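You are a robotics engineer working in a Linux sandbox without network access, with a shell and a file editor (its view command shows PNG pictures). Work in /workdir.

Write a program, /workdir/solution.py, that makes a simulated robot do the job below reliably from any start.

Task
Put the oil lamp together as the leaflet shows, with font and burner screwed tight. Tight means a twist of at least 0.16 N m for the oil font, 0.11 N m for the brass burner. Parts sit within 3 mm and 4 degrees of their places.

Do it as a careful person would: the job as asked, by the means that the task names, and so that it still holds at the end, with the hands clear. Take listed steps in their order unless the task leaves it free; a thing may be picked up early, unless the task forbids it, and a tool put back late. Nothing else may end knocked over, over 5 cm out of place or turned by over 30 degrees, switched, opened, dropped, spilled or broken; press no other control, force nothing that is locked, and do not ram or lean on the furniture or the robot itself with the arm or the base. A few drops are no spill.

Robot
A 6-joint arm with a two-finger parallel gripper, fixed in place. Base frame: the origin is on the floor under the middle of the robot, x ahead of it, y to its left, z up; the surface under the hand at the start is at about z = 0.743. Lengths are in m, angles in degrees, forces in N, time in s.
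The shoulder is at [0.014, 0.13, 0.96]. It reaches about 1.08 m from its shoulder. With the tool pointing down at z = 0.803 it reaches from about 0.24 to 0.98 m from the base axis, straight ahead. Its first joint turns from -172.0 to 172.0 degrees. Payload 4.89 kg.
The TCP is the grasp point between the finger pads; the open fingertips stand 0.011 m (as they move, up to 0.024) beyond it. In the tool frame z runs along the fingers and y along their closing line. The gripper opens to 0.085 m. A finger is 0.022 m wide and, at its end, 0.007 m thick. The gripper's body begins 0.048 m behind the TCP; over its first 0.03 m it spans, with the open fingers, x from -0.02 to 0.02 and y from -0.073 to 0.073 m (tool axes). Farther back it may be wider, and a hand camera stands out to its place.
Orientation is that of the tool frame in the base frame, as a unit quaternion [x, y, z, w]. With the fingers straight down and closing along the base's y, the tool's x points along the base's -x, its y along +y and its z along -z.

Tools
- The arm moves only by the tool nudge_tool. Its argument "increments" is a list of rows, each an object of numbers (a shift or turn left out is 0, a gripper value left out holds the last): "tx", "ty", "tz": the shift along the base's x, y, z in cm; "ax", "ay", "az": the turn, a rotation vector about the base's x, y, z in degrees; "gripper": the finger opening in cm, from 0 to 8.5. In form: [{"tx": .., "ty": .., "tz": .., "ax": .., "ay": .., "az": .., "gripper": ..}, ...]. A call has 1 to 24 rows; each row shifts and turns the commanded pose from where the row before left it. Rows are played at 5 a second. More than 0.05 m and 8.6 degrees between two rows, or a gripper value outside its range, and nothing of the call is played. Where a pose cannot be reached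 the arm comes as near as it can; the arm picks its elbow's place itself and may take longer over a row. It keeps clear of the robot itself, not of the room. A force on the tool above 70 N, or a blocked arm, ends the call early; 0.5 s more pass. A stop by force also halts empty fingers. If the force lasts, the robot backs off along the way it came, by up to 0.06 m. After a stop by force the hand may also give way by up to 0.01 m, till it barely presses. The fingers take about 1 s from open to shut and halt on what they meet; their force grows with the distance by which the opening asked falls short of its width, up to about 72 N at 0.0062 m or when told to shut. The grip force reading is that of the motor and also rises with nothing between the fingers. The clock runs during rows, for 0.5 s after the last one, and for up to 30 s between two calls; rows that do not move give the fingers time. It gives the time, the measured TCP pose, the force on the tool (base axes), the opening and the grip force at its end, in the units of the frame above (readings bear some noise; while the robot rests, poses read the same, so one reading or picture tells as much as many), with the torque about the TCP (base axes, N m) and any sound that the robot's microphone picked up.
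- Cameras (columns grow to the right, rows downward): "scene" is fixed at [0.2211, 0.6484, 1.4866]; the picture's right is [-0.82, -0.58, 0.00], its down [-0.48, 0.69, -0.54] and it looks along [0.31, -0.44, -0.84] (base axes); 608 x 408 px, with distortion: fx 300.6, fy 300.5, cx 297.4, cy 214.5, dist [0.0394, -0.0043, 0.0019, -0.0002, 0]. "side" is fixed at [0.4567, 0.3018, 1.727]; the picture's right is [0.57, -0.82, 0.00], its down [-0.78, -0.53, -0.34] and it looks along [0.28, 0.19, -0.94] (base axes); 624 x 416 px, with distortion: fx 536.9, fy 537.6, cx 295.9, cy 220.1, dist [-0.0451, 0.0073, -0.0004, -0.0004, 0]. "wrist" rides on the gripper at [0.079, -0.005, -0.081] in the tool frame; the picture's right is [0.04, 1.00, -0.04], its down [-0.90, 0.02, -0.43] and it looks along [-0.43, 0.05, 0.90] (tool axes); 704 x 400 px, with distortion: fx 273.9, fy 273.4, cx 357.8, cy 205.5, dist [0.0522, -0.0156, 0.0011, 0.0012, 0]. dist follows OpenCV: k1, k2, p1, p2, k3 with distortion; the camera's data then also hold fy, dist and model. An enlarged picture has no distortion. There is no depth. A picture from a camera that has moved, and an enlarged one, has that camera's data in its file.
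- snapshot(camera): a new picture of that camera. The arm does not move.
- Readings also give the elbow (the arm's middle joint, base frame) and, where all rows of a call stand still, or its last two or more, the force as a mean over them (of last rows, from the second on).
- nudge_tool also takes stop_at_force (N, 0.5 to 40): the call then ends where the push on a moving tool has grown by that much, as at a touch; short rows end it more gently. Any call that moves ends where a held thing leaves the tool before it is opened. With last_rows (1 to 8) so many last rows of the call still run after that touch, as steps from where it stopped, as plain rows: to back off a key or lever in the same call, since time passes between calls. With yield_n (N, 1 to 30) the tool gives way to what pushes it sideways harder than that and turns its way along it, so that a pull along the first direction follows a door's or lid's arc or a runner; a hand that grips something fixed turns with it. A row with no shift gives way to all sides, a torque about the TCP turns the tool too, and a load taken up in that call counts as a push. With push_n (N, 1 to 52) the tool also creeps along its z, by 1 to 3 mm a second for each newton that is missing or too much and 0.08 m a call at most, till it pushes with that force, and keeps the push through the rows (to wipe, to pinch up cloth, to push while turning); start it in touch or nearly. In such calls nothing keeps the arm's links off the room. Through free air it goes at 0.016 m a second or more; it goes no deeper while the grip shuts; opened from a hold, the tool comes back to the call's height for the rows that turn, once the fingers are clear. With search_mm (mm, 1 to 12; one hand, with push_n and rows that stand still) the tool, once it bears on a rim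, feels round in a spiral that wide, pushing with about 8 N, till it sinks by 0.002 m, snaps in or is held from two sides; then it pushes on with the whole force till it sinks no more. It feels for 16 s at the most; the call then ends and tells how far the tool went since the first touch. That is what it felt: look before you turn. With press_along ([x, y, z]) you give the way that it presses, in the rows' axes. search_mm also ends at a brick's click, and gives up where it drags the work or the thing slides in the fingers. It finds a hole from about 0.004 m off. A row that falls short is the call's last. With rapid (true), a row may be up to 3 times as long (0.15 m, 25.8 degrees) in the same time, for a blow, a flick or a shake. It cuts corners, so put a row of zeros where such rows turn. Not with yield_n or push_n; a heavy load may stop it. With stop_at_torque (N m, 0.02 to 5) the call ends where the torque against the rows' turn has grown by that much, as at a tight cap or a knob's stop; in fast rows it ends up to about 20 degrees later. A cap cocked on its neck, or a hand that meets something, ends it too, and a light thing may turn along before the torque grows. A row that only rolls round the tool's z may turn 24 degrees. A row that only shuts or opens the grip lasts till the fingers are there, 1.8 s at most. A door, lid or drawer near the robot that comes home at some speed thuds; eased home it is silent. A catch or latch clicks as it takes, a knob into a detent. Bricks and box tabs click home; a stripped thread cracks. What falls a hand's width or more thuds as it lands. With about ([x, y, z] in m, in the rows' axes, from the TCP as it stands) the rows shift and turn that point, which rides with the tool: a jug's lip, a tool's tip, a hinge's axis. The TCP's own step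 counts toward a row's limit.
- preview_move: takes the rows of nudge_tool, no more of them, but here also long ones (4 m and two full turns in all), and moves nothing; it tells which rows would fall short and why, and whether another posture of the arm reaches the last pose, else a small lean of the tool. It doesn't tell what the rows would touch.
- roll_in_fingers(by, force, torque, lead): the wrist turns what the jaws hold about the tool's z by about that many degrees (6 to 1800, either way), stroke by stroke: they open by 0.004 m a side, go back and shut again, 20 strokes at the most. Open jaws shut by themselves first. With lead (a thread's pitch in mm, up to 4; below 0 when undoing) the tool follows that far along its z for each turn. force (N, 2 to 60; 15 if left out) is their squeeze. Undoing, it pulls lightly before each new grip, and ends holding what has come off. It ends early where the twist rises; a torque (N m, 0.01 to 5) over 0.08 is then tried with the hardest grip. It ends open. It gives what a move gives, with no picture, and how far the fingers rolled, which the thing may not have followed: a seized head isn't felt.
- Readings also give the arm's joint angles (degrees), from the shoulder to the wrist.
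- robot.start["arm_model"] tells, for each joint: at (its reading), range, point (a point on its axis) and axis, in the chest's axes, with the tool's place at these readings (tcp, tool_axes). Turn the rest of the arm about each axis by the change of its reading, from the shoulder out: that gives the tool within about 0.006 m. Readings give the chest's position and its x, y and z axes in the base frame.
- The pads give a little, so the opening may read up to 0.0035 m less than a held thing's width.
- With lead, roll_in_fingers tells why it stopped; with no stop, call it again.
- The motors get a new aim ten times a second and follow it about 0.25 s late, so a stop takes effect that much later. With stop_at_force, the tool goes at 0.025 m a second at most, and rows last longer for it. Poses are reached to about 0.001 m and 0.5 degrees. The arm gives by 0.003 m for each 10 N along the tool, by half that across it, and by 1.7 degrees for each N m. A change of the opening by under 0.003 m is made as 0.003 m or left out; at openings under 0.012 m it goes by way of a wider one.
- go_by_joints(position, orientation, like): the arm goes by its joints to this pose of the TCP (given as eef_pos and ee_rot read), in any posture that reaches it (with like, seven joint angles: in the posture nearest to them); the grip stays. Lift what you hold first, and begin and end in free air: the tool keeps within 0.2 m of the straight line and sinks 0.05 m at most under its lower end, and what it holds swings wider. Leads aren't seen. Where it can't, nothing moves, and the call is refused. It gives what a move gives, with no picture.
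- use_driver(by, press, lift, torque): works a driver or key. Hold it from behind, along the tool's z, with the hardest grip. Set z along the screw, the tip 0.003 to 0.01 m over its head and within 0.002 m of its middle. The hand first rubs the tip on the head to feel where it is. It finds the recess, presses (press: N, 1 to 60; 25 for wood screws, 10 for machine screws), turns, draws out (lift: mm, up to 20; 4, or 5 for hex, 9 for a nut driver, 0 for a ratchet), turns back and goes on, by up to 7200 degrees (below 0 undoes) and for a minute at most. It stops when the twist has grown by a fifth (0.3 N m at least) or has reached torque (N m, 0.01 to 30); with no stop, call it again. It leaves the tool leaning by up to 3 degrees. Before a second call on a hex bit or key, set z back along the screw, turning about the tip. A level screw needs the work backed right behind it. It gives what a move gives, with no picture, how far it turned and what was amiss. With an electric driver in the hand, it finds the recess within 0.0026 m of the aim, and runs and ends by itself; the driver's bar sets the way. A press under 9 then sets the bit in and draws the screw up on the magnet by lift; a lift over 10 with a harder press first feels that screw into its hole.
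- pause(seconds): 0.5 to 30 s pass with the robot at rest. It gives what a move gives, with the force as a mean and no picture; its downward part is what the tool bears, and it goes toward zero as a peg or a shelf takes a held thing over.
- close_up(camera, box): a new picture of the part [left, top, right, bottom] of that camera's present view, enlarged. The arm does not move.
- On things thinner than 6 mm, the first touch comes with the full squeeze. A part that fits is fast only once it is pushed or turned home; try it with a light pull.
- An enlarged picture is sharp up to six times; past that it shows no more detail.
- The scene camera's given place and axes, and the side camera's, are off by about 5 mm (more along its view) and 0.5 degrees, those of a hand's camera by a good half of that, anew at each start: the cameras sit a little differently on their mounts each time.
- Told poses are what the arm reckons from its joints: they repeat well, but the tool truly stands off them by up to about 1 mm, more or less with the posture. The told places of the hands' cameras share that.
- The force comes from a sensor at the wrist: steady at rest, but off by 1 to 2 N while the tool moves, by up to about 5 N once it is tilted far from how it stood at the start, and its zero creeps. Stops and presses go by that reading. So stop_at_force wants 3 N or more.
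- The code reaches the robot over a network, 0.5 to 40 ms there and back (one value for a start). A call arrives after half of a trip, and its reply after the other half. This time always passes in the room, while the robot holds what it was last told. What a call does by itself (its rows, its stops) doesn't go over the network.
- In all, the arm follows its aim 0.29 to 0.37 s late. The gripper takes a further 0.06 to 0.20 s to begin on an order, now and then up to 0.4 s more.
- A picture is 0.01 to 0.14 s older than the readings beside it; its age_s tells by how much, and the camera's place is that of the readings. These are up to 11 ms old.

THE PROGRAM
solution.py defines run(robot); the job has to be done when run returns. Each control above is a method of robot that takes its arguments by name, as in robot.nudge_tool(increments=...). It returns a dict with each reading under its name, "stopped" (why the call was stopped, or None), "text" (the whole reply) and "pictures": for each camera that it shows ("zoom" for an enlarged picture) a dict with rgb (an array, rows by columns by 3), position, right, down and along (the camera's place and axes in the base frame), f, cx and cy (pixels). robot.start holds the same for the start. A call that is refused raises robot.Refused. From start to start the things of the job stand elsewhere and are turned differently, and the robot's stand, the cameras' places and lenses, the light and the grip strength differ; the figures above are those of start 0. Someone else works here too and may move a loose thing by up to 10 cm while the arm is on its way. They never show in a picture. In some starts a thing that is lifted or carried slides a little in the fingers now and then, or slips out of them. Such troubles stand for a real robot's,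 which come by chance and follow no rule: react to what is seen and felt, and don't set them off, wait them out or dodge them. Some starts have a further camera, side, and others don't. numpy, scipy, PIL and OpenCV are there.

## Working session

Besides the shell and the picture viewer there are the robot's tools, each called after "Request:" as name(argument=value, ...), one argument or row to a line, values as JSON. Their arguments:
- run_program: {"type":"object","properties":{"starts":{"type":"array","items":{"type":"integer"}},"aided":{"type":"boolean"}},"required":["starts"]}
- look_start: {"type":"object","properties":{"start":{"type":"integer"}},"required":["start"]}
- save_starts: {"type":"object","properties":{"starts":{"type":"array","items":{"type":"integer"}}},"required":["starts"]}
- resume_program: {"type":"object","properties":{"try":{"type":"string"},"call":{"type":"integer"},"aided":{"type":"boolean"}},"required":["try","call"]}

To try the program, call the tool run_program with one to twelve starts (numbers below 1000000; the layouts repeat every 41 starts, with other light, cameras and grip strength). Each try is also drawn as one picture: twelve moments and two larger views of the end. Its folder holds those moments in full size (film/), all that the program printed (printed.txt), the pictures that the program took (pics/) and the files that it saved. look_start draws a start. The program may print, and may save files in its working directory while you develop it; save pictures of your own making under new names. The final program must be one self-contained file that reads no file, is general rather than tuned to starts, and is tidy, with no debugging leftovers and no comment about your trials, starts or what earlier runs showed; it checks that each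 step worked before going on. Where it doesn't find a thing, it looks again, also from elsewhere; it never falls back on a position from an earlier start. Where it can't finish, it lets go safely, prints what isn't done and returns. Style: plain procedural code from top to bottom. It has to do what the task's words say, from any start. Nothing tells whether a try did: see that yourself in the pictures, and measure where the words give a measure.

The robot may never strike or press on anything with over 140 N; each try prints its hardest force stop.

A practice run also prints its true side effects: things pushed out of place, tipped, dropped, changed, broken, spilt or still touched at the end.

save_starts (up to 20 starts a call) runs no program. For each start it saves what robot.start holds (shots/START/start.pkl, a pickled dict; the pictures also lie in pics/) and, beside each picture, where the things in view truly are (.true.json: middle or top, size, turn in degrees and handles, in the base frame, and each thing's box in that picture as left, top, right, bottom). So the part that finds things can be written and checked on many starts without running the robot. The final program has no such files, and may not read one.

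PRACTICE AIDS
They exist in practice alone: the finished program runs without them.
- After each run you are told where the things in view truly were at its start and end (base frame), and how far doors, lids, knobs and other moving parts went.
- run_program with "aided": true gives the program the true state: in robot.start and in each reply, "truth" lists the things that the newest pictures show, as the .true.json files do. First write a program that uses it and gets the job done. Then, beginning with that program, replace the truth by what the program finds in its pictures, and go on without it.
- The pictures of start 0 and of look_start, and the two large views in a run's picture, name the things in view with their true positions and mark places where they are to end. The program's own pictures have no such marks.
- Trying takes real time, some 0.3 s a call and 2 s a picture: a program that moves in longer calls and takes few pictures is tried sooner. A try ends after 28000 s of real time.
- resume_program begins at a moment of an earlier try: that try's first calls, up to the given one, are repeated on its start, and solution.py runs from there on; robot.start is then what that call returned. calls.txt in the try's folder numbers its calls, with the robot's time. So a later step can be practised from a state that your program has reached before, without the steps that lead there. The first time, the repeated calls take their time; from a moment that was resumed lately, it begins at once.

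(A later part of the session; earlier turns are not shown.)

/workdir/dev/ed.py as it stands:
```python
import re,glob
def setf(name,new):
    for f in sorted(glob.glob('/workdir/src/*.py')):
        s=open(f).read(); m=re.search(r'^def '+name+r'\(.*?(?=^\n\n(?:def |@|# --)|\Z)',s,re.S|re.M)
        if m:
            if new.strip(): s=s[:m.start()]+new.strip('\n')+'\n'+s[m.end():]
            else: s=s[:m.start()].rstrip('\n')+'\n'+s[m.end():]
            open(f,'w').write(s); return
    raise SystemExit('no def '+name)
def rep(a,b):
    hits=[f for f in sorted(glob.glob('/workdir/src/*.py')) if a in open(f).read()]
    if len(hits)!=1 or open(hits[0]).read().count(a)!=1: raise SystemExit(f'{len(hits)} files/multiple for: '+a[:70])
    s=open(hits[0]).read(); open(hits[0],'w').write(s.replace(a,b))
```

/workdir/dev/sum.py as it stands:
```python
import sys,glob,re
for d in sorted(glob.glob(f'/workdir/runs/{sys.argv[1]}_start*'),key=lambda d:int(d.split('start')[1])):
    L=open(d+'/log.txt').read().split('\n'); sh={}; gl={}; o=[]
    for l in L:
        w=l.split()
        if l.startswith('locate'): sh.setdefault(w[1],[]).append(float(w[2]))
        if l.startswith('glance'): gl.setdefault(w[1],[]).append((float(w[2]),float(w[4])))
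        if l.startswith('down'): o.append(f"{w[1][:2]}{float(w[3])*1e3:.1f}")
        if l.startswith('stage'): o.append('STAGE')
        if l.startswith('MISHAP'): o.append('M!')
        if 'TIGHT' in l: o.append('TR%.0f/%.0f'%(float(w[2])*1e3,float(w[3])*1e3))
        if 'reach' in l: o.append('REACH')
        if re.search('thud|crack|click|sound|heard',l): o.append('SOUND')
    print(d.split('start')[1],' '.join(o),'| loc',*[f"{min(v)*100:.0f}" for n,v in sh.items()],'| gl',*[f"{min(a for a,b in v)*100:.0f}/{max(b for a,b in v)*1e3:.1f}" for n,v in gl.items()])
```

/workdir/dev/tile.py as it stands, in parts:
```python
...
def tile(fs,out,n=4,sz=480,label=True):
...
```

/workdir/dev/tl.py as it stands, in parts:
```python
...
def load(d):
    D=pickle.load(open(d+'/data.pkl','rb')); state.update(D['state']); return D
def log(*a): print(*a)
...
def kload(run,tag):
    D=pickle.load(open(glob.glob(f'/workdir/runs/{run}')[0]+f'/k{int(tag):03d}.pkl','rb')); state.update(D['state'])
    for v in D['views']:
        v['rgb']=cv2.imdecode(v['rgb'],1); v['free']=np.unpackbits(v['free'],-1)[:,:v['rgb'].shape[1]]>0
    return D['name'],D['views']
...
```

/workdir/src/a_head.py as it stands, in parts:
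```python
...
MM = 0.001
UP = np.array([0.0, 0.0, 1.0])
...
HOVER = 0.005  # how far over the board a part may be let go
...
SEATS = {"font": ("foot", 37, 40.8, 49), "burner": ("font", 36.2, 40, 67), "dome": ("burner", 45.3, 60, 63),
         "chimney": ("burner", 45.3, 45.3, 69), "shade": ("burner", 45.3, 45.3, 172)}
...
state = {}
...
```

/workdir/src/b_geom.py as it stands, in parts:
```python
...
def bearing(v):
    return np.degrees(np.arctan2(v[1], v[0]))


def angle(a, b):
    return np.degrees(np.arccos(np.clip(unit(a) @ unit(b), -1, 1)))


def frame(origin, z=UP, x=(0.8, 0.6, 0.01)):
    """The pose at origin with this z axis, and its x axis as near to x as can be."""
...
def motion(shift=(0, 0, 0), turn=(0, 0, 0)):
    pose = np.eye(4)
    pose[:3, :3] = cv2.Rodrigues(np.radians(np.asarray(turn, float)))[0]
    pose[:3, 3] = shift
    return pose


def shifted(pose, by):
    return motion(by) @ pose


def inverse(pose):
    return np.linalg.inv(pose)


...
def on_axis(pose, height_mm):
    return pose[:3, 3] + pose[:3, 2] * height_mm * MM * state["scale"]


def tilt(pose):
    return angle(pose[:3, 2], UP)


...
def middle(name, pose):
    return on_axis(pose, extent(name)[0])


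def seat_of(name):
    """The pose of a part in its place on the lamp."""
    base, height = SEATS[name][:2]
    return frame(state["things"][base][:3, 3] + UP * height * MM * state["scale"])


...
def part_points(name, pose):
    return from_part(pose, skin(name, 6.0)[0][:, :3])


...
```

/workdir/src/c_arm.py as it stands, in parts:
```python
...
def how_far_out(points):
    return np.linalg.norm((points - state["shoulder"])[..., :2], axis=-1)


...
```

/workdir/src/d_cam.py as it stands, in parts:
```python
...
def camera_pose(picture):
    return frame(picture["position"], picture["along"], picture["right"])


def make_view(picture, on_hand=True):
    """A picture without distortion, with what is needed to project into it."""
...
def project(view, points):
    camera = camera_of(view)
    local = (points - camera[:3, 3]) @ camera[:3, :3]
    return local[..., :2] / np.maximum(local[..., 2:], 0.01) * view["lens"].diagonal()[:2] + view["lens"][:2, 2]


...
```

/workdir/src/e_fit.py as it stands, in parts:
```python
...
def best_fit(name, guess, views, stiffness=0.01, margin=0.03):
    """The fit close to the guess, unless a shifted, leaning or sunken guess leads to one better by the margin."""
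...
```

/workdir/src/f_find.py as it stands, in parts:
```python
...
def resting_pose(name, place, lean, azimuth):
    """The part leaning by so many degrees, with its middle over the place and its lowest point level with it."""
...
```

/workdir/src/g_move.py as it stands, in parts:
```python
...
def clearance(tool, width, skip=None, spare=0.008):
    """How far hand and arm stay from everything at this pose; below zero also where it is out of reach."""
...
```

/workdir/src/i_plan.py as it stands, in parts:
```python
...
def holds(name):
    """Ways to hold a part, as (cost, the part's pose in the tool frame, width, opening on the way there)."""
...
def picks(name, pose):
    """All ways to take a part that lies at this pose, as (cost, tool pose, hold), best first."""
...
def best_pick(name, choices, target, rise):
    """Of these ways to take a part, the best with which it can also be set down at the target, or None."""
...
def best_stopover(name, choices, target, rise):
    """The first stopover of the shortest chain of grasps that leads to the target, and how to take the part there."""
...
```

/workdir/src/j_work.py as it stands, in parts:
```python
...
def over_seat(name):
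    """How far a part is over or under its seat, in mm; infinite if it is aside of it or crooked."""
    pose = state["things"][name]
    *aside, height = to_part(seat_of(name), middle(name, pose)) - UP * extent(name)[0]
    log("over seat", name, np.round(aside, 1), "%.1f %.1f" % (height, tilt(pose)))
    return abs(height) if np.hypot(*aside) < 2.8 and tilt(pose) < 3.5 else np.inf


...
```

View /workdir/runs/021_start3083/film.png

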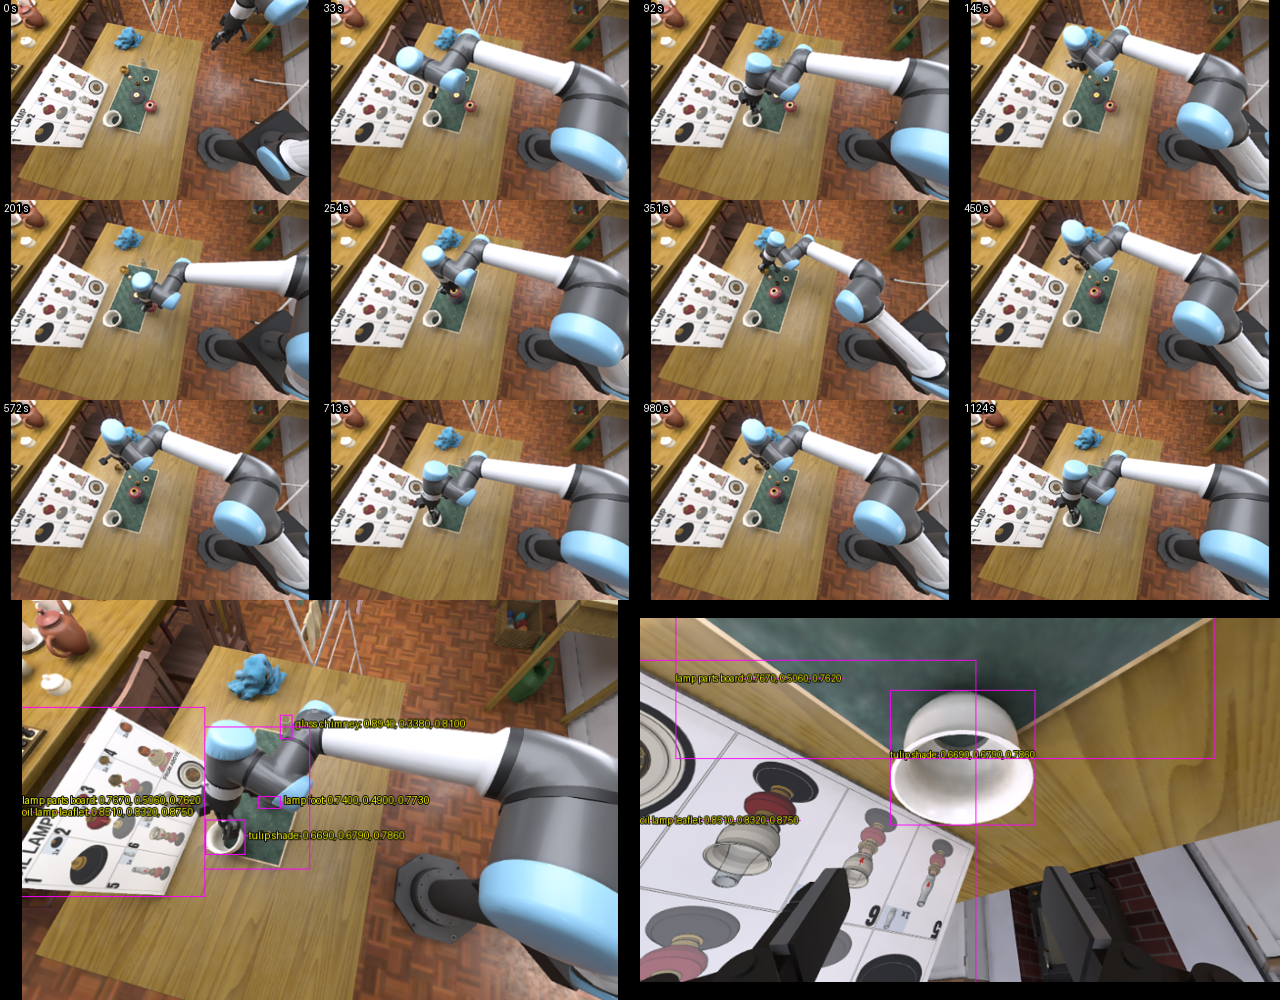

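```bash
cd /workdir && ls runs/021_start3083/pics | wc -l; ls runs/021_start3083/pics | tail -30 | tr '\n' ' '; cat runs/021_start3083/pics/$(ls runs/021_start3083/pics | grep json | tail -1); echo; grep -v '^    ' runs/022_start7200/log.txt | cut -c1-140 | head -70; python3 dev/sum.py 022; sed -n '200,204p' runs/021_start7200/calls.txt | cut -c1-250
```

```text
370
466_zoom.json 466_zoom.png 468_zoom.json 468_zoom.png 470_zoom.json 470_zoom.png 473_zoom.json 473_zoom.png 475_zoom.json 475_zoom.png 477_zoom.json 477_zoom.png 479_zoom.json 479_zoom.png 481_zoom.json 481_zoom.png 483_zoom.json 483_zoom.png 485_zoom.json 485_zoom.png 488_zoom.json 488_zoom.png 490_zoom.json 490_zoom.png 492_zoom.json 492_zoom.png 494_zoom.json 494_zoom.png 496_zoom.json 496_zoom.png {"position": [0.6778, 0.5386, 0.9433], "right": [-0.9984, -0.0577, 0.0049], "down": [-0.0323, 0.624, 0.7807], "along": [-0.0481, 0.7793, -0.6248], "f": 546.1, "cx": 354.0, "cy": 286.1, "age_s": 0.024}
board 0.036370432494116534 [0.5496 0.5424 0.751 ] [0.5501 0.5355 0.751 ]
survey k001
room [0.5541 0.5386 0.739 ] 48.94518280029297 [0.5543 0.8242 0.731 ] 0.22
  candidate foot 0.49 [0.5481 0.5466 0.7623] 1 0.37
calibrate 0.51 0.9531257877161887 [ 0.0005  0.0044 -0.0021  0.3374  0.2648 -0.1154] [0.5452 0.5482 0.743 ] 6
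calibrate 0.9514372395288636 [ 0.0006  0.004  -0.0015  0.3217  0.262  -0.1226] [0.5451 0.5482 0.7429] 9 k002
room [0.5511 0.5412 0.741 ] 48.94518280029297 [0.548  0.8292 0.733 ] 0.22
  candidate shade 0.48 [0.5595 0.6824 0.7784] 1 0.37
locate shade 0.56 [0.5588 0.6825 0.779 ] tilt 0.3 moved 0.0011 3 k003
  candidate font 0.55 [0.3897 0.4915 0.7648] 2 0.37
locate font 0.57 [0.3878 0.4918 0.7663] tilt 0.3 moved 0.0036 3 k004
  candidate burner 0.55 [0.5682 0.3283 0.7553] 40 0.37
locate burner 0.47 [0.5669 0.3288 0.7577] tilt 39.7 moved 0.0033 3 k005
  candidate dome 0.45 [0.6903 0.5115 0.7445] 4 0.37
locate dome 0.33 [0.6897 0.5122 0.7425] tilt 11.6 moved 0.0037 3 k006
  candidate dome 0.4 [0.7393 0.5434 0.7502] 99 0.37
locate dome 0.29 [0.7373 0.5435 0.7514] tilt 111.6 moved 0.0082 3 k007
  candidate dome 0.37 [0.5341 0.0103 0.7482] 85 0.33
locate dome 0.28 [0.5292 0.0098 0.7482] tilt 90.3 moved 0.0050 3 k008
  candidate dome 0.36 [0.7384 0.5421 0.7491] 22 0.2
locate dome 0.72 [0.7368 0.5421 0.7539] tilt 0.3 moved 0.0070 3 k009
  candidate chimney 0.24 [ 0.573  -0.0286  0.7954] 179 0.33
locate chimney 0.04 [ 0.572  -0.0289  0.7959] tilt 178.9 moved 0.0018 3 k010
  candidate chimney 0.31 [0.4202 0.3179 0.7554] 95 0.2
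locate chimney 0.34 [0.4211 0.3168 0.7564] tilt 95.6 moved 0.0031 3 k011
over seat font [-167.8   51.8] -45.7 0.3
plan font 30 ('pitch 0 lean 0 roll -4', (np.float64(0.035964327654191046), np.float64(0.051964327654191046))) k012
glance font 0.77 moved 0.0006 [-0.0009 -0.0031 -1.     -0.      0.0006  0.1214] k013
glance font 0.76 moved 0.0006 [ 0.0039  0.0102 -0.9999 -0.0001 -0.0005  0.0769] k014
glance font 0.71 moved 0.0005 [ 0.0053  0.0039 -1.      0.0003 -0.0001  0.0769] k015
down font 0 -0.0001 [-0.0002  0.0003]
locate font 0.6 [0.5452 0.5485 0.8138] tilt 0.4 moved 0.0007 3 k016
over seat font [0.3 0.2] 4.3 0.4
locate font 0.56 [0.5458 0.5517 0.8088] tilt 0.5 moved 0.0060 3 k017
over seat font [0.3 0.1] -1.1 0.5
over seat burner [-122.9 -200.9] -87.3 39.7
plan burner 40 ('pitch 0 lean 40 roll -0', (np.float64(0.05004559879921823), np.float64(0.06604559879921823))) k018
glance burner 0.66 moved 0.0019 [ 0.0103 -0.0266 -0.9996 -0.0003  0.0017  0.1126] k019
glance burner 0.56 moved 0.0010 [-0.0055 -0.0111 -0.9999  0.0007  0.0004  0.0698] k020
glance burner 0.59 moved 0.0008 [-0.0042 -0.0222 -0.9997  0.0006  0.001   0.0693] k021
down burner 0 0.0008 [ 0.0002 -0.0001]
locate burner 0.58 [0.5456 0.5517 0.846 ] tilt 0.7 moved 0.0009 3 k022
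over seat burner [-0.3  0. ] 5.5 0.7
locate burner 0.54 [0.5461 0.5519 0.8413] tilt 0.4 moved 0.0047 3 k023
over seat burner [-0.2  0.1] 0.6 0.4
over seat dome [ 153.9 -128.5] -118.2 0.3
plan dome 30 ('pitch 0 lean 0 roll 3', (np.float64(0.031397428904452504), np.float64(0.047397428904452504))) k024
glance dome 0.95 moved 0.0005 [-0.0035  0.0015 -1.     -0.0008  0.0002  0.074 ] k025
glance dome 0.95 moved 0.0008 [ 0.001   0.0019 -1.     -0.001  -0.      0.0304] k026
glance dome 0.93 moved 0.0002 [-0.0002  0.0025 -1.     -0.0011 -0.0001  0.0305] k027
down dome 0 -0.0065 [0.0005 0.0002]
locate dome 0.74 [0.5465 0.552  0.8666] tilt 0.4 moved 0.0004 3 k028
over seat dome [ 0.1 -0.2] 0.3 0.4
over seat dome [ 0.1 -0.2] 0.3 0.4
over seat chimney [-253.7 -118.9] -166.9 95.6
plan chimney 100 ('pitch 80 lean 16 roll 147', (np.float64(0.034822602966756405), np.float64(0.050822602966756406))) k029
glance chimney 0.41 moved 0.0020 [-0.9845 -0.0051 -0.1751  0.1014 -0.0003  0.0753] k030
glance chimney 0.38 moved 0.0018 [-0.9859  0.0051 -0.1672  0.1007 -0.0003  0.0295] k031
glance chimney 0.44 moved 0.0006 [-0.9853  0.0024 -0.1705  0.1007 -0.      0.03  ] k032
glance chimney 0.47 moved 0.0012 [-0.9858  0.005  -0.1679  0.0998 -0.0004  0.0303] k033
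down chimney 0 0.0164 [0.0007 0.0008]
locate chimney 0.53 [0.5462 0.5523 0.9156] tilt 0.1 moved 0.0013 3 k034
over seat chimney [0.1 0.2] 0.5 0.1
over seat chimney [0.1 0.2] 0.5 0.1
over seat shade [ 92.8 101.8] -118.3 0.3
plan shade 4 ('pitch 26 lean 26 roll -2', (0.004, 0.02)) k035
glance shade 0.76 moved 0.0011 [-0.0025 -0.4357 -0.9001 -0.0003 -0.0107  0.1377] k036
glance shade 0.72 moved 0.0029 [-0.0033 -0.4001 -0.9165 -0.0004 -0.0133  0.0924] k037
glance shade 0.75 moved 0.0003 [-0.0044 -0.3997 -0.9166 -0.0004 -0.0131  0.0923] k038
glance shade 0.71 moved 0.0006 [-0.0074 -0.3968 -0.9179 -0.0002 -0.0135  0.092 ] k039
3083 fo0.9 bu1.6 do-4.8 ch-0.0 sh-0.2 | loc 55 70 67 83 41 | gl 73/0.6 62/1.4 93/0.8 48/0.6 53/3.7
7200 fo-0.1 bu0.8 do-6.5 ch16.4 sh4.3 | loc 47 56 47 28 4 | gl 71/0.6 56/1.9 93/0.8 38/2.0 71/2.9
200 538.0 s nudge_tool
201 542.3 s nudge_tool
202 543.6 s nudge_tool
203 544.9 s nudge_tool
204 546.8 s nudge_tool
```

```bash
cd /workdir && cat dev/tile.py | head -20; python3 - <<'EOF'
import glob,cv2,numpy as np,os
fs=sorted(glob.glob('/workdir/runs/021_start7200/pics/*_zoom.png'))
print(len(fs))
ims=[]
for f in fs[18:126]:
    im=cv2.resize(cv2.imread(f),(130,130),interpolation=cv2.INTER_AREA); cv2.putText(im,os.path.basename(f)[:3],(2,12),0,.45,(255,255,255),1); ims.append(im)
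while len(ims)%12: ims.append(ims[0]*0)
cv2.imwrite('/workdir/pics/z7200.png',np.vstack([np.hstack(ims[i:i+12]) for i in range(0,len(ims),12)]))
EOF
```

```text
import sys,cv2,numpy as np,os
def tile(fs,out,n=4,sz=480,label=True):
    ims=[]
    for f in fs:
        im=cv2.imread(f) if isinstance(f,str) else f
        k=sz/max(im.shape[:2]); im=cv2.resize(im,None,fx=k,fy=k,interpolation=cv2.INTER_AREA if k<1 else cv2.INTER_CUBIC)
        if label and isinstance(f,str): cv2.putText(im,os.path.basename(f)[:-4],(3,14),0,0.5,(0,255,255),1)
        ims.append(im)
    H=max(i.shape[0] for i in ims);W=max(i.shape[1] for i in ims)
    ims=[cv2.copyMakeBorder(i,0,H-i.shape[0],0,W-i.shape[1],0) for i in ims]
    while len(ims)%n: ims.append(ims[0]*0)
    cv2.imwrite(out,np.vstack([np.hstack(ims[i:i+n]) for i in range(0,len(ims),n)]))
if __name__=='__main__': tile(sys.argv[4:],sys.argv[1],int(sys.argv[2]),int(sys.argv[3]))
123
```

View /workdir/pics/z7200.png

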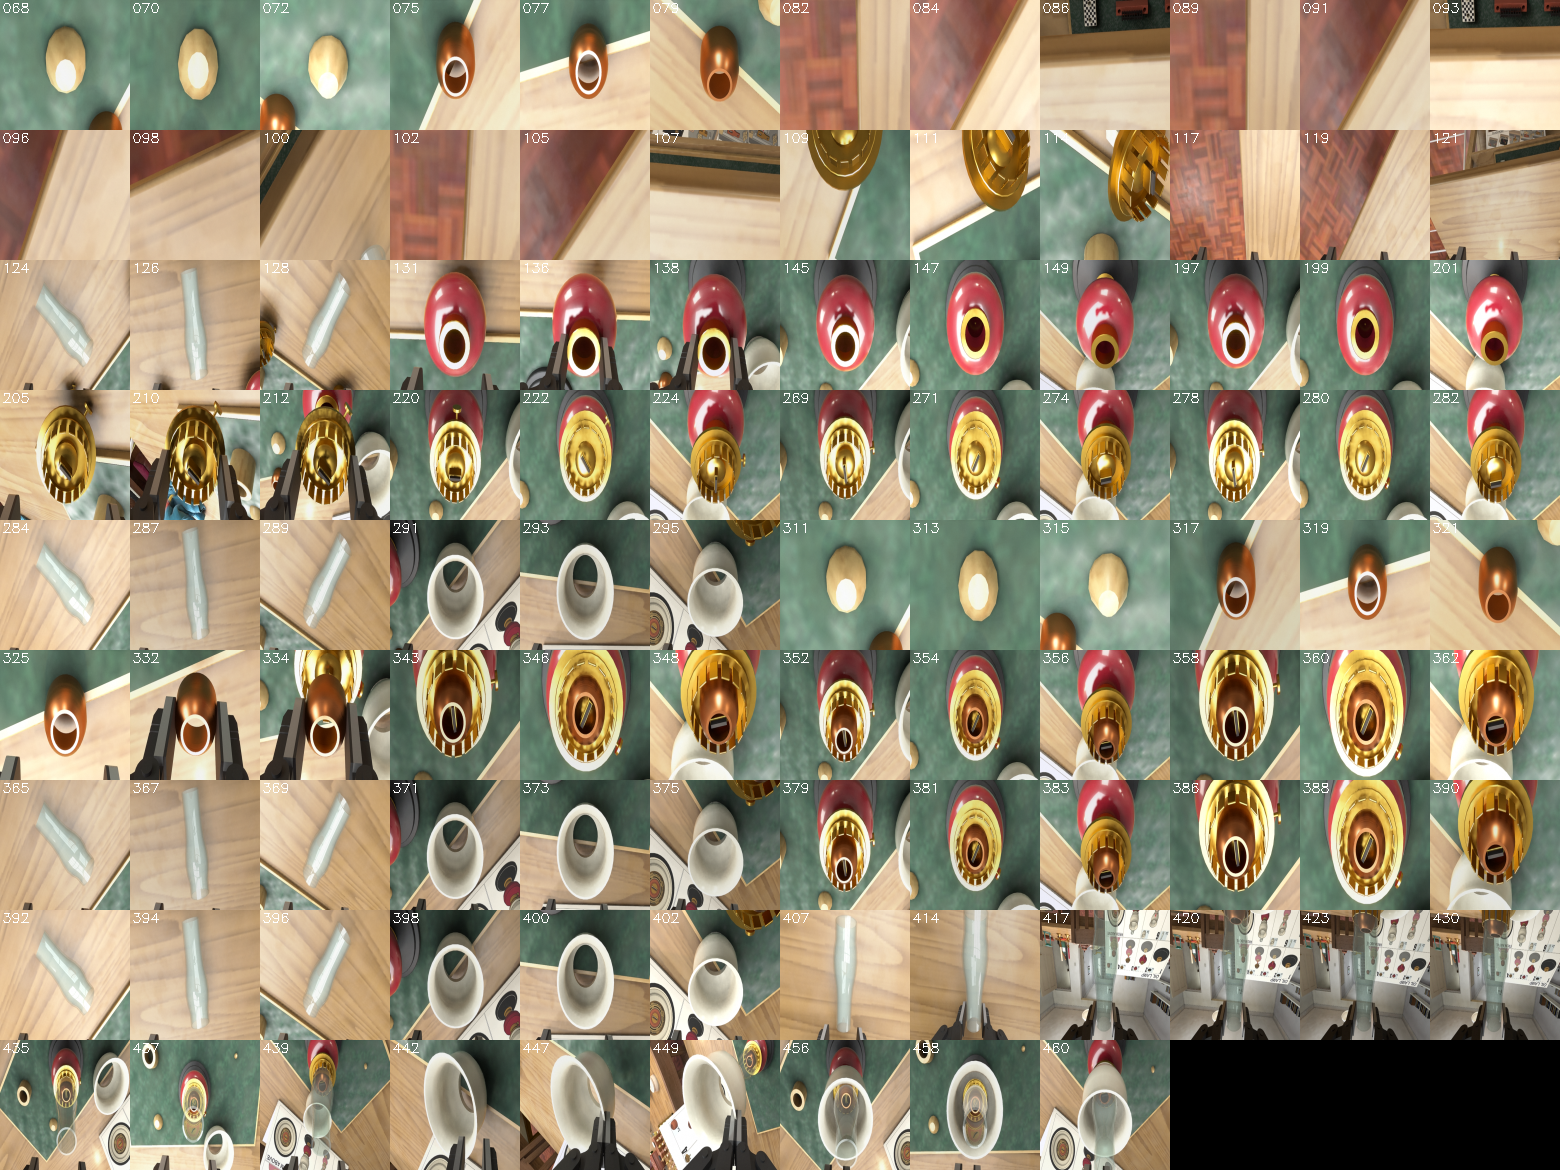

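```bash
cd /workdir && cat >> dev/tl.py <<'EOF'
import json
def pview(run,n):
    f=glob.glob(f'/workdir/runs/{run}/pics/{n:03d}_*.png')[0]; J=json.load(open(f[:-3]+'json')); J['rgb']=cv2.imread(f)[:,:,::-1]
    state['tool']=camera_pose(J)@inverse(state['mount']); return make_view(J)
EOF
cat > /tmp/c.py <<'EOF'
exec(open('/workdir/dev/tl.py').read())
kload('022_start7200',28); T=state['things']; state['width']=.045
V=lambda *ns:[pview('021_start7200',n) for n in ns]
for n in 'foot','font','burner','dome': T[n]=shifted(T[n],(.002,.001,0))
D=T.pop('dome')
for b,d in ((278,280,282),(343,346,348)),((352,354,356),(358,360,362)),((379,381,383),(386,388,390)):
    T['burner'],s=best_fit('burner',T['burner'],V(*b)); print('burner',s,T['burner'][:3,3],on_axis(T['burner'],45),tilt(T['burner']))
    T['dome'],s=best_fit('dome',T.get('dome',D),V(*d)); print('dome',s,middle('dome',T['dome'])); over_seat('dome')
L=[l for l in open('/workdir/runs/022_start3083/log.txt') if l.startswith('plan burner')]
kload('022_start3083',L[0].split()[-1][1:]); print(L[0]); T=state['things']
print(middle('burner',T['burner']),tilt(T['burner']),bearing(T['burner'][:3,2]))
for ns in (466,468,470),(473,475,477),(479,481,483):
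    vs=[pview('021_start3083',n) for n in ns]; print([project(v,np.array([1.003,.494,.762])).round() for v in vs])
tile([pview('021_start3083',n)['rgb'][:,:,::-1] for n in (473,475,477)],'/workdir/pics/b3083.png',3,400)
EOF
timeout 500 python3 /tmp/c.py
```

```text
burner 0.5340967240113977 [0.5482 0.5511 0.812 ] [0.5468 0.5504 0.8548] 2.087138054419261
dome 0.67490788895687 [0.5464 0.5494 0.8669]
over seat dome [-2.6 -0.4] 0.6 0.5
burner 0.5411470909399376 [0.5474 0.5509 0.8123] [0.5467 0.5503 0.8551] 1.2233921283833895
dome 0.6045959878448717 [0.5465 0.5493 0.8667]
over seat dome [-1.7 -0.8] 0.2 0.2
burner 0.5155218104988896 [0.5472 0.5516 0.8123] [0.5467 0.5505 0.8551] 1.6636557477990512
dome 0.7180294548494612 [0.5463 0.5494 0.8667]
over seat dome [-2.1 -1.3] 0.2 0.6
plan burner 18 ('pitch 0 lean 29 roll 3', (np.float64(0.049632950932697935), np.float64(0.06563295093269794))) k014

[0.9619 0.4772 0.7692] 29.420438265874598 -127.325351843815
[array([440., 569.]), array([  7., 663.]), array([-368.,  196.])]
[array([359., 204.]), array([342., 200.]), array([343., 191.])]
[array([805., 832.]), array([ 151., 1017.]), array([-452.,  573.])]
```

View /workdir/pics/b3083.png

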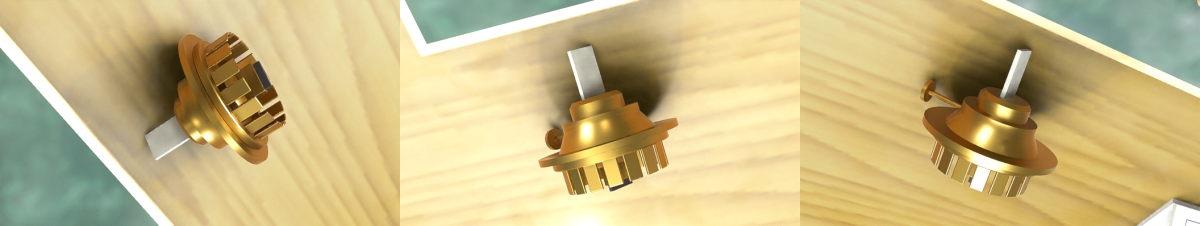

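```bash
cd /workdir && cat > /tmp/e.py <<'EOF'
exec(open('/workdir/dev/ed.py').read())
rep('''    return frame(state["things"][base][:3, 3] + UP * height * MM * state["scale"])''','''    return frame(on_axis(state["things"][base], height))''')
EOF
python3 /tmp/e.py; cat > /tmp/d.py <<'EOF'
exec(open('/workdir/dev/tl.py').read())
kload('022_start3083',14); T=state['things']; name='burner'; state['width']=.07
vs=[pview('021_start3083',n) for n in (473,475,477)]
g=resting_pose(name,np.array([1.003,.494,state['board'][2,3]-.008]),55,25)
T[name],s=best_fit(name,g,vs); p=T[name]; print(s,middle(name,p),tilt(p),bearing(p[:3,2])-bearing(middle(name,p)-state['shoulder']),how_far_out(middle(name,p)),state['board'][2,3]-.008,part_points(name,p)[:,2].min())
print({k:round(state[k],3) for k in ('upper','fore','aside','link','hand')})
H=[h for h in holds(name) if h[3]-h[2]>.01]
for c,h,w,o in H:
    best=(-9,)
    for turn in range(0,360,10):
        tool=p@motion(turn=(0,0,turn))@inverse(h)
        if angle(tool[:3,2],-UP)>105: continue
        best=max(best,(round(clearance(tool,w,name,0),4),round(clearance(tool,w,name),4),round(angle(tool[:3,2],-UP))))
    print(round(w*1e3),round(np.degrees(np.arctan2(h[0,2],-h[2,2]))),*best,end=' | ')
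ch=picks(name,p); print(len(ch))
base, seat, release, entry = SEATS[name]; size=MM*state['scale']
target=shifted(seat_of(name),UP*(release-seat)*size); rise=(entry - release) * size + 0.014
for _ in range(4):
    ch=picks(name,T[name]); pick=best_pick(name,ch,target,rise)
    if pick: print('direct'); break
    st,pick=best_stopover(name,ch,target,rise); print('stage',tilt(st),pick[1:],angle(pick[0][:3,2],-T[name][:3,2])); T[name]=shifted(st,-UP*HOVER)
EOF
timeout 500 python3 /tmp/d.py
```

```text
0.5887330563891717 [1.0008 0.4953 0.764 ] 56.745816713663444 20.116596511694755 1.0632607201621584 0.742 0.7439331858425133
{'upper': np.float64(0.425), 'fore': np.float64(0.392), 'aside': np.float64(0.134), 'link': np.float64(0.1), 'hand': np.float64(0.242)}
50 -100 -1.0 -1.0 101 | 50 -90 -1.0 -1.0 104 | 50 -80 -1.0 -1.0 104 | 50 -70 -1.0 -1.0 104 | 50 -60 -1.0 -1.0 105 | 50 -50 -1.0 -1.0 104 | 50 -40 -1.0 -1.0 97 | 50 -30 -1.0 -1.0 87 | 50 -20 -1.0 -1.0 77 | 50 -10 -1.0 -1.0 67 | 50 0 -1.0 -1.0 57 | 50 10 -1.0 -1.0 67 | 50 20 -1.0 -1.0 77 | 50 30 -1.0 -1.0 87 | 50 40 -1.0 -1.0 97 | 50 50 -1.0 -1.0 104 | 50 60 -1.0 -1.0 105 | 50 70 -1.0 -1.0 104 | 50 80 -1.0 -1.0 104 | 50 90 -1.0 -1.0 104 | 50 100 -1.0 -1.0 101 | 23 180 -9 | 23 -170 -9 | 23 -160 -1.0 -1.0 105 | 23 -150 -1.0 -1.0 104 | 23 -140 -1.0 -1.0 102 | 23 -130 -0.0741 -0.0741 73 | 23 -120 -0.0515 -0.0515 64 | 23 -110 -0.0288 -0.0288 53 | 23 -100 -0.004 -0.004 43 | 23 100 -0.0023 -0.0023 43 | 23 110 -0.0053 -0.0053 55 | 23 120 -0.0247 -0.0247 65 | 23 130 -0.0584 -0.0584 73 | 23 140 -1.0 -1.0 102 | 23 150 -1.0 -1.0 104 | 23 160 -1.0 -1.0 105 | 23 170 -9 | 0Traceback (most recent call last):
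  File "/tmp/d.py", line 21, in <module>
    st,pick=best_stopover(name,ch,target,rise); print('stage',tilt(st),pick[1:],angle(pick[0][:3,2],-T[name][:3,2])); T[name]=shifted(st,-UP*HOVER)
            ~~~~~~~~~~~~~^^^^^^^^^^^^^^^^^^^^^
  File "<string>", line 1119, in best_stopover
Mishap: the hand cannot get at the burner
```

```bash
cd /workdir && ls src dev && wc -l src/* && cat dev/ed.py && cat dev/final.py
```

```text
dev:
common.py
e1.py
e10.py
e2.py
e3.py
e4.py
e5.py
e6.py
e7.py
e7lib.py
e8.py
e9.py
ed.py
final.py
final_021.py
grid.py
lib0.py
mc.py
mk.sh
sum.py
t1.py
t2.py
t3.py
tile.py
tl.py
tw.py

src:
a_head.py
b_geom.py
c_arm.py
d_cam.py
e_fit.py
f_find.py
g_move.py
h_look.py
i_plan.py
j_work.py
   88 src/a_head.py
  202 src/b_geom.py
   87 src/c_arm.py
   75 src/d_cam.py
  114 src/e_fit.py
  219 src/f_find.py
  101 src/g_move.py
  127 src/h_look.py
  113 src/i_plan.py
  231 src/j_work.py
 1357 total
import re,glob
def setf(name,new):
    for f in sorted(glob.glob('/workdir/src/*.py')):
        s=open(f).read(); m=re.search(r'^def '+name+r'\(.*?(?=^\n\n(?:def |@|# --)|\Z)',s,re.S|re.M)
        if m:
            if new.strip(): s=s[:m.start()]+new.strip('\n')+'\n'+s[m.end():]
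            else: s=s[:m.start()].rstrip('\n')+'\n'+s[m.end():]
            open(f,'w').write(s); return
    raise SystemExit('no def '+name)
def rep(a,b):
    hits=[f for f in sorted(glob.glob('/workdir/src/*.py')) if a in open(f).read()]
    if len(hits)!=1 or open(hits[0]).read().count(a)!=1: raise SystemExit(f'{len(hits)} files/multiple for: '+a[:70])
    s=open(hits[0]).read(); open(hits[0],'w').write(s.replace(a,b))
import glob,re,ast,collections
s=''.join(open(f).read() for f in sorted(glob.glob('/workdir/src/[a-z]_*.py')))
s=s.replace('    if least < wanted:\n        log("  TIGHT ROUTE", least, wanted)\n','')
s=re.sub(r'^ *log\(.*\n','',s,flags=re.M)
t=ast.parse(s)
open('/workdir/solution.py','w').write(s)
names=collections.Counter(n.id for n in ast.walk(t) if isinstance(n,ast.Name) and isinstance(n.ctx,ast.Load))
for n in t.body:
    for d in ([n.name] if isinstance(n,(ast.FunctionDef,ast.ClassDef)) else [x.id for g in getattr(n,'targets',[]) for x in ast.walk(g) if isinstance(x,ast.Name)]):
        if not names[d] and d!='run': print('unused',d)
    if isinstance(n,ast.FunctionDef):
        st={x.id for x in ast.walk(n) if isinstance(x,ast.Name) and isinstance(x.ctx,ast.Store)}|{a.arg for a in n.args.args}; ld={x.id for x in ast.walk(n) if isinstance(x,ast.Name) and isinstance(x.ctx,ast.Load)}
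        if st-ld-{'_'}: print('unused local',n.name,st-ld-{'_'})
for w in 'log','keep','brief','open','pickle':
    if names[w]: print('LEFT',w)
for i,l in enumerate(s.split('\n')):
    if len(l)>120: print(i+1,len(l),l)
print(len(s.split('\n')),'lines')
```

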